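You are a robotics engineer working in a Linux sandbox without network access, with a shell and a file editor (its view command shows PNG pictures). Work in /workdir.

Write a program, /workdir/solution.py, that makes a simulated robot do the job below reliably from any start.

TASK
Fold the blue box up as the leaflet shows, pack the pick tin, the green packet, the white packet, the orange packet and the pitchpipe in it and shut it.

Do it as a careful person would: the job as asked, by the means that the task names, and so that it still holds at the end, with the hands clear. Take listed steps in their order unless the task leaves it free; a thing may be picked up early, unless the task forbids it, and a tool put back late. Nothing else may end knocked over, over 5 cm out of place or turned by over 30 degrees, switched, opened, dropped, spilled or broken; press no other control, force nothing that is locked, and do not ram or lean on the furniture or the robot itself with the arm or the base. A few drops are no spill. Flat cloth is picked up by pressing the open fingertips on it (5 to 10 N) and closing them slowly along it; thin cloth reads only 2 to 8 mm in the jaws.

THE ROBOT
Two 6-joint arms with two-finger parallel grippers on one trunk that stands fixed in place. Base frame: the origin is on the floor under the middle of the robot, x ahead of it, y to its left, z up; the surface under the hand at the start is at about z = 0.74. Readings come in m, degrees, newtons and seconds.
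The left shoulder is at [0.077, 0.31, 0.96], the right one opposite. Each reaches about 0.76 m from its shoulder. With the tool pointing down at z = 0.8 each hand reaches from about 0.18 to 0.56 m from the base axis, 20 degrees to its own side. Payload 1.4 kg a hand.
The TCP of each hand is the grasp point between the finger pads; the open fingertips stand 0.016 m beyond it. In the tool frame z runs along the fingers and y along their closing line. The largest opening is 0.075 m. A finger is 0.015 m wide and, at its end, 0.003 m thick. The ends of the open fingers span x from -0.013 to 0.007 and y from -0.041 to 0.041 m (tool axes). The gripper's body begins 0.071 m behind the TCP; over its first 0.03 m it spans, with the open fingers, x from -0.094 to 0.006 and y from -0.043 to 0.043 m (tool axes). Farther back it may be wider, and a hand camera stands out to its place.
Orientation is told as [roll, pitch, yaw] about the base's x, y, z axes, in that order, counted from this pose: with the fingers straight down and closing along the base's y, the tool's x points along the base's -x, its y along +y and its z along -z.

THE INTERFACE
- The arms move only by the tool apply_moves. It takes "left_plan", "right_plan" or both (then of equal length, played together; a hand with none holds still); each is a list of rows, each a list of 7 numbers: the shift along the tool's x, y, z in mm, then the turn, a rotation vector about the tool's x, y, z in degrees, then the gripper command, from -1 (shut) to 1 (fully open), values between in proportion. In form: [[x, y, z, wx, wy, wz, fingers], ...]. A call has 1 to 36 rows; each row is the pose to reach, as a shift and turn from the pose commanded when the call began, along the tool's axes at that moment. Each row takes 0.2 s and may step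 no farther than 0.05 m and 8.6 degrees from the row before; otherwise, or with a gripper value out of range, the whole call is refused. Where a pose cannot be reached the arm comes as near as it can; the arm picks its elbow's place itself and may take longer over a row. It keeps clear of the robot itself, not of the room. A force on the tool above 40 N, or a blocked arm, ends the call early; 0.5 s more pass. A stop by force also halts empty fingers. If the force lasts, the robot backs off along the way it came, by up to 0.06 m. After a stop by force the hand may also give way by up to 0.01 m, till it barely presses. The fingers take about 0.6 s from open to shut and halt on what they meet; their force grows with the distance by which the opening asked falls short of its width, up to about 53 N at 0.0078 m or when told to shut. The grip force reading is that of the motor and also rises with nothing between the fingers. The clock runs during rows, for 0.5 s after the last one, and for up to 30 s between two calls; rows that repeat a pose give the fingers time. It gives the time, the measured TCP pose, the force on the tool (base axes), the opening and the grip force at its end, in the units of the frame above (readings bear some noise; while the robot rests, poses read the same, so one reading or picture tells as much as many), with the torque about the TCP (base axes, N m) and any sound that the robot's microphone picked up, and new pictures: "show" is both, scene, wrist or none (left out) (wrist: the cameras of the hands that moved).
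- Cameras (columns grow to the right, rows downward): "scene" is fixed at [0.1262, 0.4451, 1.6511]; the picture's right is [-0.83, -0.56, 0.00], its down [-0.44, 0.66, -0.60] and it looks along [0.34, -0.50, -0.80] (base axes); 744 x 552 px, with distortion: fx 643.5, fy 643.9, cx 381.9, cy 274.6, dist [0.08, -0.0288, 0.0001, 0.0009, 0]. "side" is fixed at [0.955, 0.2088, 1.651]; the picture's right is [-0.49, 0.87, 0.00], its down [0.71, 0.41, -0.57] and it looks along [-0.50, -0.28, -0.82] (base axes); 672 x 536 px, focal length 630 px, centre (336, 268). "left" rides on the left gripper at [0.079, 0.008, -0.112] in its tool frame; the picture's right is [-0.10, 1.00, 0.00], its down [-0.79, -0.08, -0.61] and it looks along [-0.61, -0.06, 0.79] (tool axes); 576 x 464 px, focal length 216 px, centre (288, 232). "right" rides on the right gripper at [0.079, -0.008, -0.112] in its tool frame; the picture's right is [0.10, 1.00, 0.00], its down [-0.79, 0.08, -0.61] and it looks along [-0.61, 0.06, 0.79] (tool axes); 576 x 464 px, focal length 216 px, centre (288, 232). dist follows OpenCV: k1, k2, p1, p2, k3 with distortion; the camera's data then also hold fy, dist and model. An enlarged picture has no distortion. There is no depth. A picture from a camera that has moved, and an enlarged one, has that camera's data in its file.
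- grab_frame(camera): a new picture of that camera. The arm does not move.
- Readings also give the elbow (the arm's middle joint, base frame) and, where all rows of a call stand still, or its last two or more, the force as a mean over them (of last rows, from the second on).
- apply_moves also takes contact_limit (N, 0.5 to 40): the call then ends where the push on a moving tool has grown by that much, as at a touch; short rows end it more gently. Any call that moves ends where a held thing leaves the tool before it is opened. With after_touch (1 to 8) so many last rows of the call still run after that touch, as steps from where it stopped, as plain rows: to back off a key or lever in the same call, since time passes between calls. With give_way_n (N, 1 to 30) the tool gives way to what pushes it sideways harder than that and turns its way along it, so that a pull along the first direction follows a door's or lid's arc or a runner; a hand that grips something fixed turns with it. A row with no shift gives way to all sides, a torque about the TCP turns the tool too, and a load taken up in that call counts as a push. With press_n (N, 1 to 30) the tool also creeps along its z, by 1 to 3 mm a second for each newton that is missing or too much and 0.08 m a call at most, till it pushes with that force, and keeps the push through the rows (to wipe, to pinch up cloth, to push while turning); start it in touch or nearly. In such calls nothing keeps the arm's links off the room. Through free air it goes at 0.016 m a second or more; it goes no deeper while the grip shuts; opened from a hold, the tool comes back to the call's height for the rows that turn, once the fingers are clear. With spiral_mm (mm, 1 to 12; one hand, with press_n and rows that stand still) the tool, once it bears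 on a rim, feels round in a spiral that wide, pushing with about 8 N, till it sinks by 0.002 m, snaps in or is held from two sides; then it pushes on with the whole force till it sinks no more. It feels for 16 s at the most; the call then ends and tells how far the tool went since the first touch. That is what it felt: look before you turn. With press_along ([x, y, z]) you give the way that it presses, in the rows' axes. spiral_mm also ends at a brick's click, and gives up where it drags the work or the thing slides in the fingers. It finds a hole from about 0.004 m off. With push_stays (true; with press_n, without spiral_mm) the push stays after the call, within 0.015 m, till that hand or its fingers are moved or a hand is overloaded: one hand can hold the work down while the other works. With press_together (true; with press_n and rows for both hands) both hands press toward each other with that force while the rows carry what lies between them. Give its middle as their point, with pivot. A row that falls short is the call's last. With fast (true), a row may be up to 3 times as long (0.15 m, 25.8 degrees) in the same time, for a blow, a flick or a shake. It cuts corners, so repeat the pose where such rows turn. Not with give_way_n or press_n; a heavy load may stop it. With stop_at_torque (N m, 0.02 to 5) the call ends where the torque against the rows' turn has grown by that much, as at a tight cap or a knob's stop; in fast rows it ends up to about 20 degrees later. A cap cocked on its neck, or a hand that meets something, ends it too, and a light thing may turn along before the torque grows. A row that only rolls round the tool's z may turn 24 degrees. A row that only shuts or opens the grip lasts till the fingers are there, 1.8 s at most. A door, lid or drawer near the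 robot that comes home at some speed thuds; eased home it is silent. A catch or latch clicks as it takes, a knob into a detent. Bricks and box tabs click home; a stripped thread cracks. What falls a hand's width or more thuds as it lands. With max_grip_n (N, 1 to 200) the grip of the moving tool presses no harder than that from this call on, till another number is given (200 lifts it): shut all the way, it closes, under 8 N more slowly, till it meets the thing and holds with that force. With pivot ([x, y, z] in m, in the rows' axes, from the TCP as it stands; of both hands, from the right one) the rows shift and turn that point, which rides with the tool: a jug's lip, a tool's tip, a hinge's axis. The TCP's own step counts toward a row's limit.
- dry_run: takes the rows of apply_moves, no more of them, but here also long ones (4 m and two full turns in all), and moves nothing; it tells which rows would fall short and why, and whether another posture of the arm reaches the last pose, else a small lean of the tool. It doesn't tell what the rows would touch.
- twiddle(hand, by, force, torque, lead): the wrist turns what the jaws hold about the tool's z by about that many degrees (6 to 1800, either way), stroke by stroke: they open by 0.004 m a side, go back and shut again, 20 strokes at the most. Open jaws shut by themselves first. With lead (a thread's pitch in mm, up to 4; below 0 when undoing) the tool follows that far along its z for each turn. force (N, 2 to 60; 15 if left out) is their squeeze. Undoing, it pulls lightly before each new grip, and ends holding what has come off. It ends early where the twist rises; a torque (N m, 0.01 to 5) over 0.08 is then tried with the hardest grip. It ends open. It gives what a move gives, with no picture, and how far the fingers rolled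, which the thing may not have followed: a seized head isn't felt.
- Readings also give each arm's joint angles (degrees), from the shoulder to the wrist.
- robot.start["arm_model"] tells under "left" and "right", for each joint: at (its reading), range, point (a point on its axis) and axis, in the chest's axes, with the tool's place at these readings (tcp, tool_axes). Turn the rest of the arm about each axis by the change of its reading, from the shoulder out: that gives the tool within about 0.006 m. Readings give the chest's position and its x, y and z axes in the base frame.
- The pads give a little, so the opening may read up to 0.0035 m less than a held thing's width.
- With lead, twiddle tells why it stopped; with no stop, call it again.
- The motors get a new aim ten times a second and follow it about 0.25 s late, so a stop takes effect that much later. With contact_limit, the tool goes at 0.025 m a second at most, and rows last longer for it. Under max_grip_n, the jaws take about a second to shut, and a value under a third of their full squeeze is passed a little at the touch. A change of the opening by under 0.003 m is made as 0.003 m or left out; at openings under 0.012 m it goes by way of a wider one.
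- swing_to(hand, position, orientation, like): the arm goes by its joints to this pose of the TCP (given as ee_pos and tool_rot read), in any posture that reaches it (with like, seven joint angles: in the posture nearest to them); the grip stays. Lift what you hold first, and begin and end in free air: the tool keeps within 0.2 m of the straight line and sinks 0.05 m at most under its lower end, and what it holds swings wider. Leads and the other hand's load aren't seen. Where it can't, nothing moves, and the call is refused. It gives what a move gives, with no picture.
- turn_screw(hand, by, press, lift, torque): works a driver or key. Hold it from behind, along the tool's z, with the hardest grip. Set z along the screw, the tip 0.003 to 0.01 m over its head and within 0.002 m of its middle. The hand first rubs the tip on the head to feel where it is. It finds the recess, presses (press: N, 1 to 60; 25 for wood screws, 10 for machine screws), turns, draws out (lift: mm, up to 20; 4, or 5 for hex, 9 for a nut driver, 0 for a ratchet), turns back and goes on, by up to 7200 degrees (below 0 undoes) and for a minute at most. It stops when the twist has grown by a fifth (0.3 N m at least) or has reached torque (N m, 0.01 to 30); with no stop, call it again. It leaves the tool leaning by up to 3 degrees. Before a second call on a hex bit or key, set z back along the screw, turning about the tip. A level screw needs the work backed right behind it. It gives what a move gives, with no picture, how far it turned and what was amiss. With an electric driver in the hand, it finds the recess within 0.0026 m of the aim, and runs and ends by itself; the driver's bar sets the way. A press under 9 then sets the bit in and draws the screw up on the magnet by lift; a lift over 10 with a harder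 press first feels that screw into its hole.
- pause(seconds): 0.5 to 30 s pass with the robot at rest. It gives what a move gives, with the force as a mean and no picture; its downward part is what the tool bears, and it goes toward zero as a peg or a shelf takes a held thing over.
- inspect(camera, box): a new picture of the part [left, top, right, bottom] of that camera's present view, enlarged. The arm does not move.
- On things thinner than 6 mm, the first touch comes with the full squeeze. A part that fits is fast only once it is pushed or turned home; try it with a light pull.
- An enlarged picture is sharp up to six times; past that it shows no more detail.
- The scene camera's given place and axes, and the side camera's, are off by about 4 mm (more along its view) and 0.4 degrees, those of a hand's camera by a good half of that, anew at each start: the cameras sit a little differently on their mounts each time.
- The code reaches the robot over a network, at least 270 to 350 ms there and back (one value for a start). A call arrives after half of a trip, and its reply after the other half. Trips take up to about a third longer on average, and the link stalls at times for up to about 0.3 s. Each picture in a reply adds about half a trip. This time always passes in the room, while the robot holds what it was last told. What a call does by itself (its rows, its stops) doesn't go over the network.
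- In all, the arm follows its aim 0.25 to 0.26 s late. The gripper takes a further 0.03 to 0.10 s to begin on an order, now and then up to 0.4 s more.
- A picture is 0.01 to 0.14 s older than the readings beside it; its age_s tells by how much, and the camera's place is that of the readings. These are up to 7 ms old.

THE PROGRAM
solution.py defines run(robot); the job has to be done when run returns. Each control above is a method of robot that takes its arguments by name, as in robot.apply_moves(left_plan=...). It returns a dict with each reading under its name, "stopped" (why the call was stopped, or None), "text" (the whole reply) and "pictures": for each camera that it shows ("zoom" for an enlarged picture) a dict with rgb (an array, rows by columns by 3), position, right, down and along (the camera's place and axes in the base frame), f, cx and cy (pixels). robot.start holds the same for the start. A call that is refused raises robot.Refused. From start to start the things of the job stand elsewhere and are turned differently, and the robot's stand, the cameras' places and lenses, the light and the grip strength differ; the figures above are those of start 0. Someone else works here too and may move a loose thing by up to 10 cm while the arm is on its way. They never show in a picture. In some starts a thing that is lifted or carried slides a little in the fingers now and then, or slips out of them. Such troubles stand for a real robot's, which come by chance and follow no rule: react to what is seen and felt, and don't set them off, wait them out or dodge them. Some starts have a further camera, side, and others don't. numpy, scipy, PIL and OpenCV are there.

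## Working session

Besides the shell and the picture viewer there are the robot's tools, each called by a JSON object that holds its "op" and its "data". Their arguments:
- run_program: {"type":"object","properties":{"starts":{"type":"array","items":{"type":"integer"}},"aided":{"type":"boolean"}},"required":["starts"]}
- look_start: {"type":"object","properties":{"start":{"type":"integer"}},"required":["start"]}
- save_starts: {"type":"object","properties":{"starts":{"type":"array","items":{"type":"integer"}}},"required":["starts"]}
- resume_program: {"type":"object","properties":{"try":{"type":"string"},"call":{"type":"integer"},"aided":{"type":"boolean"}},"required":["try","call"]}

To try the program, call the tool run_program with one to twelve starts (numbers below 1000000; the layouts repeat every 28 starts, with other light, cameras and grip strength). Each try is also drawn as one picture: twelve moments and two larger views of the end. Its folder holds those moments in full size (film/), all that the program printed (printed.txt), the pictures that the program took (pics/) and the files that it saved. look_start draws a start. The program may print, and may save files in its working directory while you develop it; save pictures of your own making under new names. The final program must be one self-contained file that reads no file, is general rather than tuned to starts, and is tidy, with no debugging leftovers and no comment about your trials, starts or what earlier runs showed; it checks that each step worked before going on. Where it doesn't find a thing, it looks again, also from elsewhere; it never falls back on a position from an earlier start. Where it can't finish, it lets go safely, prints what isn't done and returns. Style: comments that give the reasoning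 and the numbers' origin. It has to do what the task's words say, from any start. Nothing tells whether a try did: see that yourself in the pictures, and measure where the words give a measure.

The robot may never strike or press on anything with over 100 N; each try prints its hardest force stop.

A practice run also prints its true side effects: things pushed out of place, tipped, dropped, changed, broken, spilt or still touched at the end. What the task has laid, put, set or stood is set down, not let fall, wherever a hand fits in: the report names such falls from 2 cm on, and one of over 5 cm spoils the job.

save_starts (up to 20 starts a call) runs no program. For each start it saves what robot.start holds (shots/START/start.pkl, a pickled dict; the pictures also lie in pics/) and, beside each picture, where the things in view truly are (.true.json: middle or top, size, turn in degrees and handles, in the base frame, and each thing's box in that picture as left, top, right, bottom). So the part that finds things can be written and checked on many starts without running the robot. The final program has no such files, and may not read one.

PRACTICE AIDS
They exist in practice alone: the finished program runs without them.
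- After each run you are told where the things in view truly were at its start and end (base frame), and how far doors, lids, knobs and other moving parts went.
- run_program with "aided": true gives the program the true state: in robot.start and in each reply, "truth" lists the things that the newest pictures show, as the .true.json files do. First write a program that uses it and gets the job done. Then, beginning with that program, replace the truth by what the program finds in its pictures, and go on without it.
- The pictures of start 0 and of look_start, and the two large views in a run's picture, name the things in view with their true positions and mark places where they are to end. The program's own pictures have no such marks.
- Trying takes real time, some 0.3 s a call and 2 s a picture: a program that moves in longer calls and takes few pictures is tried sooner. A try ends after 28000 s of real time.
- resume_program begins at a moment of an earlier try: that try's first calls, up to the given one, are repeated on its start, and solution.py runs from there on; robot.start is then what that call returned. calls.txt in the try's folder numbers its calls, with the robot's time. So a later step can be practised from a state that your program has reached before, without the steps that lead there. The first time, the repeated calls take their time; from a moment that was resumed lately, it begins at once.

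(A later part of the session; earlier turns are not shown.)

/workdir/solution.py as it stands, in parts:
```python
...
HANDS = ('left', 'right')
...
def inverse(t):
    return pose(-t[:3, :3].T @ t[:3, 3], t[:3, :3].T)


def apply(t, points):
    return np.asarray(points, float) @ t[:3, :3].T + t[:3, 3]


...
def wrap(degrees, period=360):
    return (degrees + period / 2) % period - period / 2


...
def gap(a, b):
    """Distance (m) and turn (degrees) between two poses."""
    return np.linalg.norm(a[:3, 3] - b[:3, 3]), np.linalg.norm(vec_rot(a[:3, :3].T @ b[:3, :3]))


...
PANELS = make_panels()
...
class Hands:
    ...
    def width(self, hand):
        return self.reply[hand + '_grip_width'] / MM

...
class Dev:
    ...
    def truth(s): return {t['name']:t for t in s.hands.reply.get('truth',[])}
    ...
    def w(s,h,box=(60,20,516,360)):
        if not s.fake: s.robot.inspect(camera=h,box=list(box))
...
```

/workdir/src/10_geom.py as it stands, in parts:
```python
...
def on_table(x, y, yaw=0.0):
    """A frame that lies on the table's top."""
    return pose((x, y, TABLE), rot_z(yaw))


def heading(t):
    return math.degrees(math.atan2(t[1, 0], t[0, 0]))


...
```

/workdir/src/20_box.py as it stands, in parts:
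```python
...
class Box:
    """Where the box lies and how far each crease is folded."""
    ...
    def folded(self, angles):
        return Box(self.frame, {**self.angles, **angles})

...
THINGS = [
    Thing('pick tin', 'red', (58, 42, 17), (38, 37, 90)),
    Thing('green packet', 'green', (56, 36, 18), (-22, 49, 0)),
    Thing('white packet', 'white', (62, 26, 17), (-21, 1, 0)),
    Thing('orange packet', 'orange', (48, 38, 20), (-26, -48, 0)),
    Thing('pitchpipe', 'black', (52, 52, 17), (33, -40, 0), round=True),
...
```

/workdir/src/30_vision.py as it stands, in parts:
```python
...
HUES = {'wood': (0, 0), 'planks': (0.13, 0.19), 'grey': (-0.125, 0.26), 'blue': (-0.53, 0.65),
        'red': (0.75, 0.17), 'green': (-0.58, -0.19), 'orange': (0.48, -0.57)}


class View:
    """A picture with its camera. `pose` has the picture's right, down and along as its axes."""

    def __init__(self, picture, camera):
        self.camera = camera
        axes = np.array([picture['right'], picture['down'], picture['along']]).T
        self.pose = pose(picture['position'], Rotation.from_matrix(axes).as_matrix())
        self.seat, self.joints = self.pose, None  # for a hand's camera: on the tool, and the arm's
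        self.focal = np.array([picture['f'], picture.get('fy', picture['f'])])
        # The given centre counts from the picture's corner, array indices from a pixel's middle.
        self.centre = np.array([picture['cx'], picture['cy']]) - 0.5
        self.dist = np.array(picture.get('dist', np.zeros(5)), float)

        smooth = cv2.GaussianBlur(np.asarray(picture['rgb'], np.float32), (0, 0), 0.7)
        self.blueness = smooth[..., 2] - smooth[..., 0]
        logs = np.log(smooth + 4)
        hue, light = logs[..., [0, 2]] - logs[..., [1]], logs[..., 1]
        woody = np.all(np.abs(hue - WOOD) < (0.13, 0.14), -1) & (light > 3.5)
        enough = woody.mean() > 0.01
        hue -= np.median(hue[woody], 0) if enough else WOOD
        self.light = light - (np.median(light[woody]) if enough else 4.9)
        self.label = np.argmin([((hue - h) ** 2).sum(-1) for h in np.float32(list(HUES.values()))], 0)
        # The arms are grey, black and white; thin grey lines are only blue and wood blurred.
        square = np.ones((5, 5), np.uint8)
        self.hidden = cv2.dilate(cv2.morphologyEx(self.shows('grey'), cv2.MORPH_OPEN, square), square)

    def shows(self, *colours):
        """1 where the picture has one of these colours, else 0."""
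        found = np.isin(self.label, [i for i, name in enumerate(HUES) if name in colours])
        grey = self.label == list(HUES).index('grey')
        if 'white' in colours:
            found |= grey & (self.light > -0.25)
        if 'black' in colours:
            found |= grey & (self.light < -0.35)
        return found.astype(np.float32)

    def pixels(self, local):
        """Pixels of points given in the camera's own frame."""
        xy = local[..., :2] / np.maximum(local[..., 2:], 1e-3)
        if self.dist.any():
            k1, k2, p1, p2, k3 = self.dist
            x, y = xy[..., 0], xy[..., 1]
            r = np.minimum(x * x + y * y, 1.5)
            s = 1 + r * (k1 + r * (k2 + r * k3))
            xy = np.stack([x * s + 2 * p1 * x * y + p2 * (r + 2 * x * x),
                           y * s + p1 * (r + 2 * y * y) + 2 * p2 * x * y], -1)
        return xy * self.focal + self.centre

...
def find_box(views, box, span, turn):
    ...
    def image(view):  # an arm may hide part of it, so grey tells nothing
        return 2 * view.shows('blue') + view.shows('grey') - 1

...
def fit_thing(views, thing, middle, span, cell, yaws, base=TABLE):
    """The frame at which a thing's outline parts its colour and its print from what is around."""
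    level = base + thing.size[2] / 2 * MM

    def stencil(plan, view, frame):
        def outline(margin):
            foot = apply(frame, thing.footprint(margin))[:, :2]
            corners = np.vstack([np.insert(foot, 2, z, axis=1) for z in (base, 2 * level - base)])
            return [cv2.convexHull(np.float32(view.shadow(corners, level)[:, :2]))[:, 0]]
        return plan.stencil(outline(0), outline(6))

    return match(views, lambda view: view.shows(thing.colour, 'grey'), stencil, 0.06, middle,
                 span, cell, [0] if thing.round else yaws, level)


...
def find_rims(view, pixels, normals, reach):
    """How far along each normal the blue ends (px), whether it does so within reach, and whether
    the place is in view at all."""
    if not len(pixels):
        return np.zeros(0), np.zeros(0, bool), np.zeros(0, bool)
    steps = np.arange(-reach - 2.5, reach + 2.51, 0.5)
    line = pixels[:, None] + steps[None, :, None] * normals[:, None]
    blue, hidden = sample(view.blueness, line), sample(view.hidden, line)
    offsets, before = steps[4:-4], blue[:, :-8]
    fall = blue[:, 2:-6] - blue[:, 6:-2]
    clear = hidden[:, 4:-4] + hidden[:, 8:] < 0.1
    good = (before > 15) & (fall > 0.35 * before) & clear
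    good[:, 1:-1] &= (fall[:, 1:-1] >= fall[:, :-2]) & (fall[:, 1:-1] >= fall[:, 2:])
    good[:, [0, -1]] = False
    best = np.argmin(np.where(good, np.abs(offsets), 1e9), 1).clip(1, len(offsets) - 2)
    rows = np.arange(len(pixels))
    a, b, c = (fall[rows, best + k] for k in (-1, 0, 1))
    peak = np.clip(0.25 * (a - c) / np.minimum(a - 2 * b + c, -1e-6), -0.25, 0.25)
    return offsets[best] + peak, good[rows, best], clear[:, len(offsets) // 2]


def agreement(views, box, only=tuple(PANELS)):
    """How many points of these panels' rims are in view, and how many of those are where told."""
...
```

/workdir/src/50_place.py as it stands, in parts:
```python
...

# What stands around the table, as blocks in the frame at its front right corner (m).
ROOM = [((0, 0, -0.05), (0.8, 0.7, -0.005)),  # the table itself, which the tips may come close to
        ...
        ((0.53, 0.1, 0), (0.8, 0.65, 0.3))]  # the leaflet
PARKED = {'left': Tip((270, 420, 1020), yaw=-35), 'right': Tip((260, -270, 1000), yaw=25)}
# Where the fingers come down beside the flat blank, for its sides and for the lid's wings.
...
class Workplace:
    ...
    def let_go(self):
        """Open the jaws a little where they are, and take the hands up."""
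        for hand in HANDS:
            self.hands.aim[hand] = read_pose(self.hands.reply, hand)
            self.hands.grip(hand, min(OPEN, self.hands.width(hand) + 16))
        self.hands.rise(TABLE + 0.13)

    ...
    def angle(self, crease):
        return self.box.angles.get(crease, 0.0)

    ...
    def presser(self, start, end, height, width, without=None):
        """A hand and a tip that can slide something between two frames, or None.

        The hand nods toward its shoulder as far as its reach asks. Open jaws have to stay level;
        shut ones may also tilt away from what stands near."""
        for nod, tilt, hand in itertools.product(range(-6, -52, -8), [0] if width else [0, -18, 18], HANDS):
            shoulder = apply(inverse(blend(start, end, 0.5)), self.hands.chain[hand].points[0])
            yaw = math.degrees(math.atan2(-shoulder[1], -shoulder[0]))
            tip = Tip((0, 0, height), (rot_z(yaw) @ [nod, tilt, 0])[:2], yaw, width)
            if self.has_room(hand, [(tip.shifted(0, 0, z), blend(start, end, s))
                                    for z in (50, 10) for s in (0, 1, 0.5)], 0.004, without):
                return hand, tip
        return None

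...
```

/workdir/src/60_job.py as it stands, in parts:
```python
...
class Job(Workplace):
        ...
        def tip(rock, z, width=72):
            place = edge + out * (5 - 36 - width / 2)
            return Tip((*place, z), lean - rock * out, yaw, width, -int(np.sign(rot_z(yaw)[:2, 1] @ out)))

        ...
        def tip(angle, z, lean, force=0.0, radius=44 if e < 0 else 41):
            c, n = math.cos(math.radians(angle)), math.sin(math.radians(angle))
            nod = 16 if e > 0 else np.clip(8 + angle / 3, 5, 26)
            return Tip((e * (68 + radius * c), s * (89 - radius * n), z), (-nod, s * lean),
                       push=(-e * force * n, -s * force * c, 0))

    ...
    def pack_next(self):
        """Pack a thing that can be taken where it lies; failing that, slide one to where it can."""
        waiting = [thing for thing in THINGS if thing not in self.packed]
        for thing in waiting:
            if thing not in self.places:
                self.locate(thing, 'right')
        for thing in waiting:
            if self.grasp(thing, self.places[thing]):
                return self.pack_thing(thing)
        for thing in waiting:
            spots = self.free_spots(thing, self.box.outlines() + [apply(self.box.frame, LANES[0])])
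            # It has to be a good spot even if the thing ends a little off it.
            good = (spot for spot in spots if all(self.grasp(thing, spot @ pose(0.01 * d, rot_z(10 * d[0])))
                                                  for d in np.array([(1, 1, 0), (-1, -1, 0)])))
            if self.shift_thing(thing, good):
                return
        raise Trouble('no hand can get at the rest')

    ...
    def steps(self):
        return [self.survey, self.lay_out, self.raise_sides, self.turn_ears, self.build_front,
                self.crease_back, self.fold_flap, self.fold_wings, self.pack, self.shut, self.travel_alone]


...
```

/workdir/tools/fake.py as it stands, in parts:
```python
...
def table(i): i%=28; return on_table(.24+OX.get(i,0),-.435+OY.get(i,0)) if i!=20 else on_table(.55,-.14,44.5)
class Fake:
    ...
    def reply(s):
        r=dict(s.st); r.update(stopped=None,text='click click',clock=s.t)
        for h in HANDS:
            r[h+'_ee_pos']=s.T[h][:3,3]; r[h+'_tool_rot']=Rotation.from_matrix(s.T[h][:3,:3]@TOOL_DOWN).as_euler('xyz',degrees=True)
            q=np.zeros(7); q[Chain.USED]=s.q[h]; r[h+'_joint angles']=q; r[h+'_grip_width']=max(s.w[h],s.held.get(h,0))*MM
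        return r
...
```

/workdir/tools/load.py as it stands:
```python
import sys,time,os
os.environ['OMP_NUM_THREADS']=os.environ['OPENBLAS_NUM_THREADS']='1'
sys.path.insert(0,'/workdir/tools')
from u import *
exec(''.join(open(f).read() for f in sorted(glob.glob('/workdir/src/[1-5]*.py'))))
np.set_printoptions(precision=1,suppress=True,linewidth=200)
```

```bash
cd /workdir && python3 - <<'E'
p='/workdir/src/60_job.py'; s=open(p).read()
s=s.replace("np.array([(1, 1, 0), (-1, -1, 0)])","np.array([(0, 0, 0), (1, 1, 0), (-1, -1, 0)])")
open(p,'w').write(s)
p='/workdir/src/50_place.py'; s=open(p).read()
a=s.index('# What stands around'); b=s.index('PARKED =')
s=s[:a]+'''# What stands around the table, as blocks in the frame at its front right corner (m), measured in
# views from above and made 8 mm larger for the error of that frame.
ROOM = [((0, 0, -0.05), (0.8, 0.7, -0.005)),  # the table itself, which the tips may come close to
        ((-0.1, -0.2, -0.7), (1, 0, 1)),  # the wall
        ((0.03, 0.715, -0.7), (1, 1.5, 0.115)),  # the bench
        ((0.137, 0.67, 0.105), (0.193, 0.97, 0.195)),  # the brush that overhangs the bench
        ((0.53, 0.1, 0), (0.8, 0.65, 0.3))]  # the leaflet
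'''+s[b:]
s=s.replace("for z in (50, 10) for s in (0, 1, 0.5)], 0.004","for z in (50, 10) for s in (0, 1, 0.5)], 0.005").replace("[0] if width else [0, -18, 18]","[0] if width else [0, -20, 20]")
open(p,'w').write(s)
E
cat > src/90_dev.py <<'E'


# ---- dev only
import pickle,time,os,sys,glob,traceback
np.set_printoptions(suppress=True,linewidth=200,precision=1); cv2.setNumThreads(1)
STOP=None; CHEAT=False; ZOOM=True
TRUE={'left side':'left side','right side':'right side','left front ear':'left front ear','right front ear':'right front ear','left back ear':'left back ear','right back ear':'right back ear','front wall':'front','wall top':'top','inner wall':'inner','back wall':'back','lid':'lid','lid flap':'flap','left lid wing':'left wing','right lid wing':'right wing'}
def ab(n): return ''.join(w[0] for w in n.split()) if ' ' in n else n
def caller():
    f=sys._getframe(2); skip=('go','play','travel','travel_alone','approach','<lambda>','hold','grip','dplay','dlook','g','look','attempt','views','view','<listcomp>')
    while f.f_code.co_name in skip: f=f.f_back
    return f'{f.f_code.co_name}:{f.f_lineno}'
class Tap:
    def __init__(s,robot): s.r=robot; s.start=dict(robot.start); s.Refused=robot.Refused; s.n=0; s.seen={}; s.truth={}; s.pics=[]; s.job=None; s.take(robot.start)
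    def take(s,r):
        ch=''
        for t in r.get('truth',[]):
            s.truth[t['name']]=t
            if 'now' in t and t['name'][9:] in TRUE:
                k=TRUE[t['name'][9:]]
                if abs(t['now']-s.seen.get(k,0))>=1.5: ch+=f" {ab(k)}:{t['now']:.0f}"; s.seen[k]=t['now']
        return ch
    def box(s):
        b=s.truth.get('blue box'); return b and on_table(*b['centre'][:2],b['yaw']+90)
    def __getattr__(s,k):
        f=getattr(s.r,k)
        def g(**kw):
            r=f(**kw); s.n+=1; ch=s.take(r); J=s.job
            if k=='grab_frame': s.pics.append((kw['camera'],r))
            elif k=='apply_moves' and J.box is not None:
                o=''; H=J.hands; H.reply=r; B=J.box.frame
                for h in HANDS:
                    p=(inverse(B)@H.tip(h))[:3,3]*1000
                    if p[2]<125 and (h+'_plan' in kw or ch): o+=f" {h[0]}({p[0]:.0f},{p[1]:.0f},{p[2]:.0f})w{H.width(h):.0f}F{tuple(int(round(x)) for x in B[:3,:3].T@r[h+'_ft_force'])}".replace(', ',',')
                if s.box() is not None:
                    b=s.truth['blue box']; c=apply(inverse(B),b['centre'])*1000-s.bias; o+=f" box({c[0]:.0f},{c[1]:.0f},{c[2]:.0f}){wrap(b['yaw']+90-heading(B)):.0f}/{b.get('tilt')}"
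                x=' '.join(l[:100] for l in r['text'].split('\n') if 'heard' in l or 'stopped' in l or 'reach' in l)
                LOG.write(f"{s.n} {caller()}{o}{ch} {x}\n"); LOG.flush()
            return r
        return g
    bias=np.zeros(3)
def small(r):
    r=dict(r); r['pictures']={c:{**p,'rgb':cv2.imencode('.png',np.asarray(p['rgb']))[1]} for c,p in r['pictures'].items()}; r.pop('arm_model',0); return r
def dump(J,tag,**more):
    T=J.hands.robot; T.k=getattr(T,'_k',0) if '_k' in T.__dict__ else 0; T._k=T.k+1
    pickle.dump(dict(tag=tag,pics=[(c,small(r)) for c,r in T.pics],mount=J.eyes.mount,offset=J.hands.offset,truth=dict(T.truth),seen=dict(T.seen),model=MODEL,**more),open(f'look{T.n:03d}.pkl','wb')); T.pics=[]
class DevJob(Job):
    def look(s,step_back=False):
        T=s.hands.robot; T.pics=[]; prior=(s.box.frame,dict(s.box.angles)); doubts=dict(s.doubts); tag=caller(); t0=time.process_time(); views=[]
        try: views=super().look(step_back); return views
        finally:
            o=f'{T.n} LOOK {tag} {len(T.pics)}p {time.process_time()-t0:.1f}s {"/".join(str(int(x)) for x in agreement(views,s.box)) if views else "FAILED"}'
            if T.box() is not None:
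                e=inverse(s.box.frame)@T.box(); o+=f' e({e[0,3]*1000-T.bias[0]:.0f},{e[1,3]*1000-T.bias[1]:.0f}){heading(e):.1f}'
            o+=''.join(f' {ab(k)}:{s.angle(k):.0f}'+(f'({T.seen.get(k,0):.0f})' if T.truth else '') for k in PANELS if k in doubts or (T.truth and abs(s.angle(k)-T.seen.get(k,0))>6))
            LOG.write(o+'\n'); LOG.flush(); dump(s,tag,prior=prior,doubts=doubts,result=(s.box.frame,dict(s.box.angles)))
            if CHEAT and T.truth: s.box=s.box.folded({k:T.seen[k] for k in doubts if k in T.seen})
    def errors(s,things):
        T=s.hands.robot; o=''
        for th in things:
            t=T.truth.get(th.name); f=s.places.get(th)
            if f is None: o+=f' {th.name[:5]}:--'
            elif t: e=(np.array(t['centre'])-f[:3,3]-s.box.frame[:3,:3]@T.bias/1000)*1000; o+=f" {th.name[:5]}:({e[0]:.0f},{e[1]:.0f}){0 if th.round else wrap(heading(f)-t['yaw'],180):.0f}"
        return o
    def locate(s,thing,hand):
        T=s.hands.robot; T.pics=[]; tag=caller(); old=s.places.get(thing)
        try: super().locate(thing,hand)
        finally:
            LOG.write(f"{T.n} LOCATE {tag} {len(T.pics)}p{s.errors([thing])} moved {0 if old is None or thing not in s.places else gap(old,s.places[thing])[0]*1000:.0f}\n"); dump(s,tag,thing=thing.name,old=old,table=s.table,result=(s.box.frame,dict(s.box.angles)))
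    def survey(s):
        T=s.hands.robot
        try: super().survey()
        finally:
            if T.box() is not None and s.box: e=inverse(s.box.frame)@T.box(); T.bias=np.r_[e[:2,3]*1000,0]
            LOG.write(f'SURVEY table {s.table[:2,3]*1000} {heading(s.table):.1f} box {s.box.frame[:2,3]*1000} {heading(s.box.frame):.0f} bias {T.bias[:2]}{s.errors(THINGS)} off {s.hands.offset}\n'.replace('array',''))
            dump(s,'survey',table=s.table,result=(s.box.frame,{}))
def state(J):
    T=J.hands.robot
    return dict(aim=J.hands.aim,opening=J.hands.opening,offset=J.hands.offset,mount=J.eyes.mount,fixed=J.eyes.fixed,table=J.table,box=(J.box.frame,J.box.angles),station=J.station,doubts=J.doubts,
        places={t.name:f for t,f in J.places.items()},packed={t.name:f for t,f in J.packed.items()},seen=T.seen,truth=T.truth,bias=T.bias,n=T.n,model=MODEL,clock=J.hands.reply['clock'],ee=J.hands.reply['right_ee_pos'])
def run(robot):
    global LOG,MODEL
    LOG=open('log.txt','w'); T=Tap(robot); first=0; S=None
    if robot.start['clock']>1:
        for f in sorted(glob.glob('/workdir/runs/*/state_*.pkl'))[::-1]:
            if abs(float(f.split('_')[-1][:-4])-robot.start['clock'])<0.35:
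                S=pickle.load(open(f,'rb'))
                if np.abs(np.array(S['ee'])-robot.start['right_ee_pos']).max()<.003: break
                S=None
        T.start.update({k:v for k,v in S['model'].items() if k not in T.start}); T.start.setdefault('pictures',{})
    MODEL={k:T.start[k] for k in('arm_model','chest position','chest axes')}
    J=T.job=DevJob(T)
    if S:
        H=J.hands; H.aim,H.opening,H.offset=S['aim'],S['opening'],S['offset']; J.eyes.mount,J.eyes.fixed=S['mount'],S['fixed']; J.table,J.station,J.doubts=S['table'],S['station'],S['doubts']; J.box=Box(*S['box'])
        N={t.name:t for t in THINGS}; J.places={N[k]:f for k,f in S['places'].items()}; J.packed={N[k]:f for k,f in S['packed'].items()}; T.seen,T.truth,T.bias,T.n=S['seen'],S['truth'],S['bias'],S['n']; first=S['next']
    say=lambda *a:(LOG.write('>> '+' '.join(map(str,a))+'\n'),LOG.flush())
    globals()['print']=say; t0=time.time(); res='done'
    for k,step in list(enumerate(J.steps()))[first:]:
        try: step()
        except Trouble as e: res=f'NOT DONE {step.__name__}: {e}'; say(res); J.let_go(); break
        except Exception: res='CRASH '+step.__name__; say(res,traceback.format_exc()); break
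        say('END',step.__name__,'call',T.n,f"t={J.hands.reply['clock']:.0f} real={time.time()-t0:.0f} cpu={time.process_time():.0f}")
        pickle.dump({**state(J),'next':k+1},open(f"state_{T.n}_{J.hands.reply['clock']:.2f}.pkl",'wb'))
        if step.__name__==STOP: break
    sys.stdout.write(res+'\n')
E
cat > dev.sh <<'E'
#!/bin/bash
# dev.sh [python settings]
cd /workdir; (echo "import os; os.environ['OMP_NUM_THREADS']=os.environ['OPENBLAS_NUM_THREADS']='1'"; cat src/[1-9]*.py; echo "$1") > solution.py; python3 -m py_compile solution.py
E
chmod +x dev.sh
(python3 tools/fake.py '[0,1,2,4,5,6,8,9,10,11,12,13,14,15]' > /tmp/a & python3 tools/fake.py '[3,7,27,16,17,18,19,21,22,23,24,25,26]' >/tmp/b; wait); cat /tmp/a /tmp/b | uniq | grep -A1 "FAIL\|Could\|NO" | cut -c1-200; ./dev.sh "STOP='lay_out'"; df -h /workdir | tail -1; free -g | head -2
```

```text
/dev/vda        252G  2.0G   80G   3% /
               total        used        free      shared  buff/cache   available
Mem:               3           0           3           0           0           3
```

```bash
cd /workdir && python3 - <<'E'
p='/workdir/src/30_vision.py'; s=open(p).read()
a=s.index("        self.light = light"); b=s.index("    def pixels(self, local)")
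s=s[:a]+'''        light = light - (np.median(light[woody]) if enough else 4.9)
        self.label = np.uint8(np.argmin([((hue - h) ** 2).sum(-1) for h in np.float32(list(HUES.values()))], 0))
        grey = self.label == COLOURS.index('grey')
        self.label[grey & (light > -0.25)] = COLOURS.index('white')
        self.label[grey & (light < -0.35)] = COLOURS.index('black')
        # The arms are grey, black and white; thin grey lines are only blue and wood blurred.
        square = np.ones((5, 5), np.uint8)
        self.hidden = cv2.dilate(cv2.morphologyEx(np.uint8(grey) * 255, cv2.MORPH_OPEN, square), square)

    def shows(self, *colours):
        """1 where the picture has one of these colours, else 0."""
        return np.float32([name in colours for name in COLOURS])[self.label]

'''+s[b:]
s=s.replace('''

class View:''','''
GREYS = ('grey', 'white', 'black')
COLOURS = [*HUES, 'white', 'black']


class View:''',1).replace("'orange': (0.48, -0.57)}\n\nGREYS","'orange': (0.48, -0.57)}\nGREYS")
s=s.replace("view.shows('grey') - 1","view.shows(*GREYS) - 1").replace("view.shows(thing.colour, 'grey')","view.shows(thing.colour, *GREYS)")
s=s.replace("clear = hidden[:, 4:-4] + hidden[:, 8:] < 0.1","clear = np.maximum(hidden[:, 4:-4], hidden[:, 8:]) < 25")
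open(p,'w').write(s)
E
python3 /tmp/t2.py 2>&1 | head -1 | cut -c1-200; ./dev.sh "STOP='lay_out'"
```

```text
0 16 3.6s [-5.5  2.8] 0.1 [ 0.9 -0.1  0.5 -2.2  1.6  1.3] [ 0.1 -0.3  0.3 -1.7  1.4 -0.4] tip err [0. 0. 0.] [(np.int64(353), np.int64(352)), (np.int64(347), np.int64(345)), (np.int64(265), np.int64(2
```

{"op": "run_program", "data": {"starts": [1,2,3,7,12,21], "aided": true}}

```text
start 1: the program ran to its end; ended at 8 s after 6 calls; force stops 0; side effects: none; picture: runs/060_start1/film.png
truly, at the start (base frame, m): blue box middle [0.332, -0.197, 0.741], turned -80.0 degrees; pick tin middle [0.269, 0.066, 0.748], turned 121.0 degrees; blue box inside top [0.334, -0.197, 0.743], turned -80.0 degrees; green packet middle [0.493, 0.144, 0.749], turned -139.0 degrees; white packet middle [0.403, 0.044, 0.748], turned -158.0 degrees; orange packet middle [0.582, -0.375, 0.75], turned -44.0 degrees; pitchpipe middle [0.342, -0.407, 0.748], turned 11.0 degrees; hand brush middle [0.355, 0.335, 0.889], turned -88.0 degrees; blue box right side middle [0.351, -0.306, 0.741], turned to 0.0 degrees (shut 90.0, open 0.0); blue box front wall middle [0.238, -0.214, 0.741], turned to -0.0 degrees (shut 90.0, open 0.0); blue box right front ear middle [0.255, -0.322, 0.741], turned to -0.0 degrees (shut 90.0, open 0.0); blue box wall top middle [0.212, -0.218, 0.741], turned to -0.0 degrees (shut 90.0, open 0.0); blue box inner wall middle [0.186, -0.223, 0.741], turned to -0.0 degrees (shut 90.0, open 0.0); blue box back wall middle [0.426, -0.181, 0.741], turned to -0.0 degrees (shut 90.0, open 0.0); blue box right back ear middle [0.444, -0.289, 0.741], turned to 0.0 degrees (shut 90.0, open 0.0); sponge middle [0.352, 0.625, 0.866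]
truly, at the end (base frame, m): blue box middle [0.332, -0.197, 0.741], turned -80.0 degrees; pick tin middle [0.269, 0.066, 0.748], turned 121.0 degrees; blue box inside top [0.334, -0.197, 0.743], turned -80.0 degrees; green packet middle [0.493, 0.144, 0.749], turned -139.0 degrees; white packet middle [0.403, 0.044, 0.748], turned -158.0 degrees; orange packet middle [0.582, -0.375, 0.75], turned -44.0 degrees; pitchpipe middle [0.342, -0.407, 0.748], turned 11.0 degrees; hand brush middle [0.355, 0.335, 0.889], turned -88.0 degrees; sponge middle [0.352, 0.625, 0.866]; blue box right side middle [0.351, -0.306, 0.741], turned to 0.0 degrees (shut 90.0, open 0.0); sanding block middle [0.435, 0.625, 0.865], turned -84.0 degrees; blue box front wall middle [0.238, -0.214, 0.741], turned to -0.0 degrees (shut 90.0, open 0.0); blue box back wall middle [0.426, -0.181, 0.741], turned to -0.0 degrees (shut 90.0, open 0.0); blue box right front ear middle [0.255, -0.322, 0.741], turned to -0.0 degrees (shut 90.0, open 0.0); blue box right back ear middle [0.444, -0.289, 0.741], turned to 0.0 degrees (shut 90.0, open 0.0); maple blank middle [0.524, 0.52, 0.862], turned -90.0 degrees
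truly, parts that move: blue box right side turns from 90 (shut) to 0 (open) degrees: 0 at the start, 0 to 0 on the way, 0 at the end; blue box front wall turns from 90 (shut) to 0 (open) degrees: -0 at the start, -0 to -0 on the way, -0 at the end; blue box right front ear turns from 90 (shut) to 0 (open) degrees: -0 at the start, -0 to -0 on the way, -0 at the end; blue box wall top turns from 90 (shut) to 0 (open) degrees: -0 at the start, -0 to -0 on the way, -0 at the end; blue box inner wall turns from 90 (shut) to 0 (open) degrees: -0 at the start, -0 to -0 on the way, -0 at the end; blue box back wall turns from 90 (shut) to 0 (open) degrees: -0 at the start, -0 to -0 on the way, -0 at the end; blue box right back ear turns from 90 (shut) to 0 (open) degrees: 0 at the start, 0 to 0 on the way, 0 at the end
CRASH survey

start 2: the program ran to its end; ended at 10 s after 6 calls; force stops 0; side effects: none; picture: runs/060_start2/film.png
truly, at the start (base frame, m): blue box middle [0.457, -0.178, 0.741], turned -120.0 degrees; pick tin middle [0.551, -0.007, 0.748], turned -179.0 degrees; blue box inside top [0.458, -0.179, 0.743], turned -120.0 degrees; green packet middle [0.338, 0.058, 0.749], turned 90.0 degrees; white packet middle [0.659, 0.038, 0.748], turned -165.0 degrees; orange packet middle [0.352, -0.345, 0.75], turned -32.0 degrees; pitchpipe middle [0.517, -0.411, 0.748], turned 57.0 degrees; blue box right front ear middle [0.317, -0.224, 0.741], turned to -0.0 degrees (shut 90.0, open 0.0); blue box right side middle [0.401, -0.273, 0.741], turned to 0.0 degrees (shut 90.0, open 0.0); blue box front wall middle [0.375, -0.13, 0.741], turned to -0.0 degrees (shut 90.0, open 0.0); blue box wall top middle [0.352, -0.116, 0.741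], turned to -0.0 degrees (shut 90.0, open 0.0); blue box right back ear middle [0.483, -0.321, 0.741], turned to 0.0 degrees (shut 90.0, open 0.0); blue box inner wall middle [0.329, -0.103, 0.741], turned to 0.0 degrees (shut 90.0, open 0.0); blue box left front ear middle [0.429, -0.034, 0.741], turned to -0.0 degrees (shut 90.0, open 0.0); blue box back wall middle [0.539, -0.227, 0.741], turned to -0.0 degrees (shut 90.0, open 0.0); hand brush middle [0.455, 0.335, 0.889], turned -88.0 degrees
truly, at the end (base frame, m): blue box middle [0.457, -0.178, 0.741], turned -120.0 degrees; pick tin middle [0.551, -0.007, 0.748], turned -179.0 degrees; blue box inside top [0.458, -0.179, 0.743], turned -120.0 degrees; green packet middle [0.338, 0.058, 0.749], turned 90.0 degrees; white packet middle [0.659, 0.038, 0.748], turned -165.0 degrees; orange packet middle [0.352, -0.345, 0.75], turned -32.0 degrees; pitchpipe middle [0.517, -0.411, 0.748], turned 57.0 degrees; hand brush middle [0.455, 0.335, 0.889], turned -88.0 degrees; blue box right side middle [0.401, -0.273, 0.741], turned to 0.0 degrees (shut 90.0, open 0.0); blue box right front ear middle [0.317, -0.224, 0.741], turned to -0.0 degrees (shut 90.0, open 0.0); blue box right back ear middle [0.483, -0.321, 0.741], turned to 0.0 degrees (shut 90.0, open 0.0); blue box front wall middle [0.375, -0.13, 0.741], turned to -0.0 degrees (shut 90.0, open 0.0); blue box wall top middle [0.352, -0.116, 0.741], turned to -0.0 degrees (shut 90.0, open 0.0); blue box back wall middle [0.539, -0.227, 0.741], turned to -0.0 degrees (shut 90.0, open 0.0); blue box inner wall middle [0.329, -0.103, 0.741], turned to 0.0 degrees (shut 90.0, open 0.0); blue box left side middle [0.513, -0.083, 0.741], turned to 0.0 degrees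 (shut 90.0, open 0.0)
truly, parts that move: blue box right front ear turns from 90 (shut) to 0 (open) degrees: -0 at the start, -0 to -0 on the way, -0 at the end; blue box right side turns from 90 (shut) to 0 (open) degrees: 0 at the start, 0 to 0 on the way, 0 at the end; blue box front wall turns from 90 (shut) to 0 (open) degrees: -0 at the start, -0 to -0 on the way, -0 at the end; blue box wall top turns from 90 (shut) to 0 (open) degrees: -0 at the start, -0 to -0 on the way, -0 at the end; blue box right back ear turns from 90 (shut) to 0 (open) degrees: 0 at the start, 0 to 0 on the way, 0 at the end; blue box inner wall turns from 90 (shut) to 0 (open) degrees: 0 at the start, 0 to 0 on the way, 0 at the end; blue box left front ear turns from 90 (shut) to 0 (open) degrees: -0 at the start, -0 to -0 on the way, -0 at the end; blue box back wall turns from 90 (shut) to 0 (open) degrees: -0 at the start, -0 to -0 on the way, -0 at the end
CRASH survey

start 3: the program ran to its end; ended at 8 s after 6 calls; force stops 0; side effects: none; picture: runs/060_start3/film.png
truly, at the start (base frame, m): blue box middle [0.419, -0.076, 0.741], turned -116.0 degrees; pick tin middle [0.4, 0.208, 0.748], turned 67.0 degrees; blue box inside top [0.421, -0.077, 0.743], turned -116.0 degrees; green packet middle [0.492, 0.149, 0.749], turned 34.0 degrees; white packet middle [0.61, 0.073, 0.748], turned 21.0 degrees; orange packet middle [0.384, -0.336, 0.75], turned 118.0 degrees; pitchpipe middle [0.737, -0.28, 0.748], turned 22.0 degrees; blue box right side middle [0.37, -0.175, 0.741], turned to 0.0 degrees (shut 90.0, open 0.0); hand brush middle [0.455, 0.385, 0.889], turned -88.0 degrees; blue box right front ear middle [0.283, -0.131, 0.741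], turned to -0.0 degrees (shut 90.0, open 0.0); blue box right back ear middle [0.455, -0.217, 0.741], turned to 0.0 degrees (shut 90.0, open 0.0); blue box front wall middle [0.334, -0.034, 0.741], turned to -0.0 degrees (shut 90.0, open 0.0); blue box wall top middle [0.31, -0.022, 0.741], turned to -0.0 degrees (shut 90.0, open 0.0); blue box back wall middle [0.505, -0.119, 0.741], turned to -0.0 degrees (shut 90.0, open 0.0); blue box inner wall middle [0.286, -0.01, 0.741], turned to -0.0 degrees (shut 90.0, open 0.0); blue box right lid wing middle [0.544, -0.249, 0.741], turned to 0.0 degrees (shut 90.0, open 0.0)
truly, at the end (base frame, m): blue box middle [0.419, -0.076, 0.741], turned -116.0 degrees; pick tin middle [0.4, 0.208, 0.748], turned 67.0 degrees; blue box inside top [0.421, -0.077, 0.743], turned -116.0 degrees; green packet middle [0.492, 0.149, 0.749], turned 34.0 degrees; white packet middle [0.61, 0.073, 0.748], turned 21.0 degrees; orange packet middle [0.384, -0.336, 0.75], turned 118.0 degrees; pitchpipe middle [0.737, -0.28, 0.748], turned 22.0 degrees; hand brush middle [0.455, 0.385, 0.889], turned -88.0 degrees; blue box right side middle [0.37, -0.175, 0.741], turned to 0.0 degrees (shut 90.0, open 0.0); blue box right back ear middle [0.455, -0.217, 0.741], turned to 0.0 degrees (shut 90.0, open 0.0); blue box right front ear middle [0.283, -0.131, 0.741], turned to -0.0 degrees (shut 90.0, open 0.0); blue box back wall middle [0.505, -0.119, 0.741], turned to -0.0 degrees (shut 90.0, open 0.0); blue box front wall middle [0.334, -0.034, 0.741], turned to -0.0 degrees (shut 90.0, open 0.0); blue box wall top middle [0.31, -0.022, 0.741], turned to -0.0 degrees (shut 90.0, open 0.0); blue box right lid wing middle [0.544, -0.249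, 0.741], turned to 0.0 degrees (shut 90.0, open 0.0); blue box inner wall middle [0.286, -0.01, 0.741], turned to -0.0 degrees (shut 90.0, open 0.0)
truly, parts that move: blue box right side turns from 90 (shut) to 0 (open) degrees: 0 at the start, 0 to 0 on the way, 0 at the end; blue box right front ear turns from 90 (shut) to 0 (open) degrees: -0 at the start, -0 to -0 on the way, -0 at the end; blue box right back ear turns from 90 (shut) to 0 (open) degrees: 0 at the start, 0 to 0 on the way, 0 at the end; blue box front wall turns from 90 (shut) to 0 (open) degrees: -0 at the start, -0 to -0 on the way, -0 at the end; blue box wall top turns from 90 (shut) to 0 (open) degrees: -0 at the start, -0 to -0 on the way, -0 at the end; blue box back wall turns from 90 (shut) to 0 (open) degrees: -0 at the start, -0 to -0 on the way, -0 at the end; blue box inner wall turns from 90 (shut) to 0 (open) degrees: -0 at the start, -0 to -0 on the way, -0 at the end; blue box right lid wing turns from 90 (shut) to 0 (open) degrees: 0 at the start, 0 to 0 on the way, 0 at the end
CRASH survey

start 7: the program ran to its end; ended at 8 s after 6 calls; force stops 0; side effects: none; picture: runs/060_start7/film.png
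truly, at the start (base frame, m): blue box middle [0.404, -0.213, 0.741], turned -75.0 degrees; pick tin middle [0.314, -0.007, 0.748], turned -144.0 degrees; blue box inside top [0.406, -0.213, 0.743], turned -75.0 degrees; green packet middle [0.399, -0.02, 0.749], turned -178.0 degrees; white packet middle [0.511, 0.042, 0.748], turned -38.0 degrees; orange packet middle [0.371, -0.473, 0.75], turned -128.0 degrees; pitchpipe middle [0.546, -0.388, 0.748], turned -28.0 degrees; hand brush middle [0.405, 0.285, 0.889], turned -88.0 degrees; blue box right front ear middle [0.339, -0.345, 0.741], turned to -0.0 degrees (shut 90.0, open 0.0); blue box inner wall middle [0.261, -0.252, 0.741], turned to -0.0 degrees (shut 90.0, open 0.0); blue box wall top middle [0.286, -0.245, 0.741], turned to -0.0 degrees (shut 90.0, open 0.0); blue box front wall middle [0.312, -0.238, 0.741], turned to -0.0 degrees (shut 90.0, open 0.0); sponge middle [0.402, 0.575, 0.866]; blue box right side middle [0.433, -0.32, 0.741], turned to 0.0 degrees (shut 90.0, open 0.0); sanding block middle [0.485, 0.575, 0.865], turned -84.0 degrees; maple blank middle [0.574, 0.47, 0.862], turned -90.0 degrees
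truly, at the end (base frame, m): blue box middle [0.404, -0.213, 0.741], turned -75.0 degrees; pick tin middle [0.314, -0.007, 0.748], turned -144.0 degrees; blue box inside top [0.406, -0.213, 0.743], turned -75.0 degrees; green packet middle [0.399, -0.02, 0.749], turned -178.0 degrees; white packet middle [0.511, 0.042, 0.748], turned -38.0 degrees; orange packet middle [0.371, -0.473, 0.75], turned -128.0 degrees; pitchpipe middle [0.546, -0.388, 0.748], turned -28.0 degrees; hand brush middle [0.405, 0.285, 0.889], turned -88.0 degrees; sponge middle [0.402, 0.575, 0.866]; blue box right front ear middle [0.339, -0.345, 0.741], turned to -0.0 degrees (shut 90.0, open 0.0); sanding block middle [0.485, 0.575, 0.865], turned -84.0 degrees; blue box inner wall middle [0.261, -0.252, 0.741], turned to -0.0 degrees (shut 90.0, open 0.0); blue box wall top middle [0.286, -0.245, 0.741], turned to -0.0 degrees (shut 90.0, open 0.0); blue box front wall middle [0.312, -0.238, 0.741], turned to -0.0 degrees (shut 90.0, open 0.0); blue box right side middle [0.433, -0.32, 0.741], turned to 0.0 degrees (shut 90.0, open 0.0); maple blank middle [0.574, 0.47, 0.862], turned -90.0 degrees
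truly, parts that move: blue box right front ear turns from 90 (shut) to 0 (open) degrees: -0 at the start, -0 to -0 on the way, -0 at the end; blue box inner wall turns from 90 (shut) to 0 (open) degrees: -0 at the start, -0 to -0 on the way, -0 at the end; blue box wall top turns from 90 (shut) to 0 (open) degrees: -0 at the start, -0 to -0 on the way, -0 at the end; blue box front wall turns from 90 (shut) to 0 (open) degrees: -0 at the start, -0 to -0 on the way, -0 at the end; blue box right side turns from 90 (shut) to 0 (open) degrees: 0 at the start, 0 to 0 on the way, 0 at the end
CRASH survey

start 12: the program ran to its end; ended at 8 s after 6 calls; force stops 0; side effects: none; picture: runs/060_start12/film.png
truly, at the start (base frame, m): blue box middle [0.497, -0.065, 0.741], turned 103.0 degrees; pick tin middle [0.325, 0.131, 0.748], turned -163.0 degrees; blue box inside top [0.495, -0.065, 0.743], turned 103.0 degrees; green packet middle [0.389, 0.194, 0.749], turned 178.0 degrees; white packet middle [0.561, 0.166, 0.748], turned 45.0 degrees; orange packet middle [0.541, -0.273, 0.75], turned 169.0 degrees; pitchpipe middle [0.301, -0.283, 0.748], turned -106.0 degrees; hand brush middle [0.405, 0.385, 0.889], turned -88.0 degrees; sponge middle [0.402, 0.675, 0.866]; blue box left lid wing middle [0.336, -0.204, 0.741], turned to 0.0 degrees (shut 90.0, open 0.0); blue box left back ear middle [0.429, -0.193, 0.741], turned to 0.0 degrees (shut 90.0, open 0.0); blue box lid middle [0.316, -0.106, 0.741], turned to 0.0 degrees (shut 90.0, open 0.0); sanding block middle [0.485, 0.675, 0.865], turned -84.0 degrees; blue box back wall middle [0.404, -0.086, 0.741], turned to -0.0 degrees (shut 90.0, open 0.0); blue box lid flap middle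 [0.233, -0.125, 0.741], turned to -0.0 degrees (shut 90.0, open 0.0); maple blank middle [0.574, 0.57, 0.862], turned -90.0 degrees
truly, at the end (base frame, m): blue box middle [0.497, -0.065, 0.741], turned 103.0 degrees; pick tin middle [0.325, 0.131, 0.748], turned -163.0 degrees; blue box inside top [0.495, -0.065, 0.743], turned 103.0 degrees; green packet middle [0.389, 0.194, 0.749], turned 178.0 degrees; white packet middle [0.561, 0.166, 0.748], turned 45.0 degrees; orange packet middle [0.541, -0.273, 0.75], turned 169.0 degrees; pitchpipe middle [0.301, -0.283, 0.748], turned -106.0 degrees; hand brush middle [0.405, 0.385, 0.889], turned -88.0 degrees; blue box left lid wing middle [0.336, -0.204, 0.741], turned to 0.0 degrees (shut 90.0, open 0.0); blue box left back ear middle [0.429, -0.193, 0.741], turned to 0.0 degrees (shut 90.0, open 0.0); blue box lid middle [0.316, -0.106, 0.741], turned to 0.0 degrees (shut 90.0, open 0.0); blue box back wall middle [0.404, -0.086, 0.741], turned to -0.0 degrees (shut 90.0, open 0.0); blue box left side middle [0.522, -0.172, 0.741], turned to 0.0 degrees (shut 90.0, open 0.0); sponge middle [0.402, 0.675, 0.866]; blue box lid flap middle [0.233, -0.125, 0.741], turned to -0.0 degrees (shut 90.0, open 0.0); blue box right lid wing middle [0.291, -0.009, 0.741], turned to 0.0 degrees (shut 90.0, open 0.0)
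truly, parts that move: blue box left lid wing turns from 90 (shut) to 0 (open) degrees: 0 at the start, 0 to 0 on the way, 0 at the end; blue box left back ear turns from 90 (shut) to 0 (open) degrees: 0 at the start, 0 to 0 on the way, 0 at the end; blue box lid turns from 90 (shut) to 0 (open) degrees: 0 at the start, 0 to 0 on the way, 0 at the end; blue box back wall turns from 90 (shut) to 0 (open) degrees: -0 at the start, -0 to -0 on the way, -0 at the end; blue box lid flap turns from 90 (shut) to 0 (open) degrees: -0 at the start, -0 to -0 on the way, -0 at the end; blue box left side turns from 90 (shut) to 0 (open) degrees: 0 at the start, 0 to 0 on the way, 0 at the end; blue box right lid wing turns from 90 (shut) to 0 (open) degrees: 0 at the start, 0 to 0 on the way, 0 at the end
CRASH survey

start 21: the program ran to its end; ended at 8 s after 6 calls; force stops 0; side effects: none; picture: runs/060_start21/film.png
truly, at the start (base frame, m): blue box middle [0.457, -0.124, 0.741], turned -106.0 degrees; pick tin middle [0.369, 0.152, 0.748], turned -33.0 degrees; blue box inside top [0.459, -0.125, 0.743], turned -106.0 degrees; green packet middle [0.638, 0.002, 0.749], turned 37.0 degrees; white packet middle [0.669, 0.127, 0.748], turned 93.0 degrees; orange packet middle [0.323, -0.283, 0.75], turned 78.0 degrees; pitchpipe middle [0.409, -0.353, 0.748], turned -73.0 degrees; hand brush middle [0.405, 0.385, 0.889], turned -88.0 degrees; blue box right front ear middle [0.333, -0.203, 0.741], turned to -0.0 degrees (shut 90.0, open 0.0); blue box right side middle [0.426, -0.23, 0.741], turned to 0.0 degrees (shut 90.0, open 0.0); sponge middle [0.402, 0.675, 0.866]; blue box front wall middle [0.366, -0.098, 0.741], turned to -0.0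 degrees (shut 90.0, open 0.0); blue box wall top middle [0.34, -0.09, 0.741], turned to -0.0 degrees (shut 90.0, open 0.0); blue box inner wall middle [0.314, -0.083, 0.741], turned to 0.0 degrees (shut 90.0, open 0.0); maple blank middle [0.574, 0.57, 0.862], turned -90.0 degrees; sanding block middle [0.485, 0.675, 0.865], turned -84.0 degrees
truly, at the end (base frame, m): blue box middle [0.457, -0.124, 0.741], turned -106.0 degrees; pick tin middle [0.369, 0.152, 0.748], turned -33.0 degrees; blue box inside top [0.459, -0.125, 0.743], turned -106.0 degrees; green packet middle [0.638, 0.002, 0.749], turned 37.0 degrees; white packet middle [0.669, 0.127, 0.748], turned 93.0 degrees; orange packet middle [0.323, -0.283, 0.75], turned 78.0 degrees; pitchpipe middle [0.409, -0.353, 0.748], turned -73.0 degrees; hand brush middle [0.405, 0.385, 0.889], turned -88.0 degrees; blue box right front ear middle [0.333, -0.203, 0.741], turned to -0.0 degrees (shut 90.0, open 0.0); blue box right side middle [0.426, -0.23, 0.741], turned to 0.0 degrees (shut 90.0, open 0.0); blue box front wall middle [0.366, -0.098, 0.741], turned to -0.0 degrees (shut 90.0, open 0.0); blue box wall top middle [0.34, -0.09, 0.741], turned to -0.0 degrees (shut 90.0, open 0.0); blue box inner wall middle [0.314, -0.083, 0.741], turned to 0.0 degrees (shut 90.0, open 0.0); blue box right back ear middle [0.518, -0.256, 0.741], turned to 0.0 degrees (shut 90.0, open 0.0); sponge middle [0.402, 0.675, 0.866]; blue box back wall middle [0.549, -0.151, 0.741], turned to -0.0 degrees (shut 90.0, open 0.0)
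truly, parts that move: blue box right front ear turns from 90 (shut) to 0 (open) degrees: -0 at the start, -0 to -0 on the way, -0 at the end; blue box right side turns from 90 (shut) to 0 (open) degrees: 0 at the start, 0 to 0 on the way, 0 at the end; blue box front wall turns from 90 (shut) to 0 (open) degrees: -0 at the start, -0 to -0 on the way, -0 at the end; blue box wall top turns from 90 (shut) to 0 (open) degrees: -0 at the start, -0 to -0 on the way, -0 at the end; blue box inner wall turns from 90 (shut) to 0 (open) degrees: 0 at the start, 0 to 0 on the way, 0 at the end; blue box right back ear turns from 90 (shut) to 0 (open) degrees: 0 at the start, 0 to 0 on the way, 0 at the end; blue box back wall turns from 90 (shut) to 0 (open) degrees: -0 at the start, -0 to -0 on the way, -0 at the end
CRASH survey
```

```bash
cd /workdir && ls runs | tail -10 && cat runs/060_start1/log.txt | tail -40; cat runs/060_start1/printed.txt | tail -20; wc -l src/*.py
```

```text
056_start0
057_start0
058_start0
059_start0
060_start1
060_start12
060_start2
060_start21
060_start3
060_start7
SURVEY table [ 174. -500.] 0.0 box [ 324. -207.] 10 bias [9.6 8.5] pick :-- green:-- white:-- orang:-- pitch:-- off {'left': ([0., 0., 0., 0., 0., 0.]), 'right': ([0., 0., 0., 0., 0., 0.])}
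>> CRASH survey Traceback (most recent call last):
  File "solution.py", line 1785, in run
    try: step()
         ~~~~^^
  File "solution.py", line 1758, in survey
    try: super().survey()
         ~~~~~~~~~~~~~~^^
  File "solution.py", line 1056, in survey
    views = self.tour()
  File "solution.py", line 1044, in tour
    self.travel(frame, **goals)
    ~~~~~~~~~~~^^^^^^^^^^^^^^^^
  File "solution.py", line 984, in travel
    self.hands.travel(self.box.frame if frame is None else frame, goals, self.blocks())
    ~~~~~~~~~~~~~~~~~^^^^^^^^^^^^^^^^^^^^^^^^^^^^^^^^^^^^^^^^^^^^^^^^^^^^^^^^^^^^^^^^^^
  File "solution.py", line 864, in travel
    start = {h: np.r_[self.joints(h), self.width(h)] for h in HANDS}
                      ~~~~~~~~~~~^^^
  File "solution.py", line 800, in joints
    coarse = np.array(self.reply[hand + '_joint angles'])[Chain.USED]
                      ~~~~~~~~~~^^^^^^^^^^^^^^^^^^^^^^^^
KeyError: 'left_joint angles'

CRASH survey
  159 src/10_geom.py
  152 src/20_box.py
  414 src/30_vision.py
  214 src/40_hands.py
  286 src/50_place.py
  460 src/60_job.py
  105 src/90_dev.py
 1790 total
```

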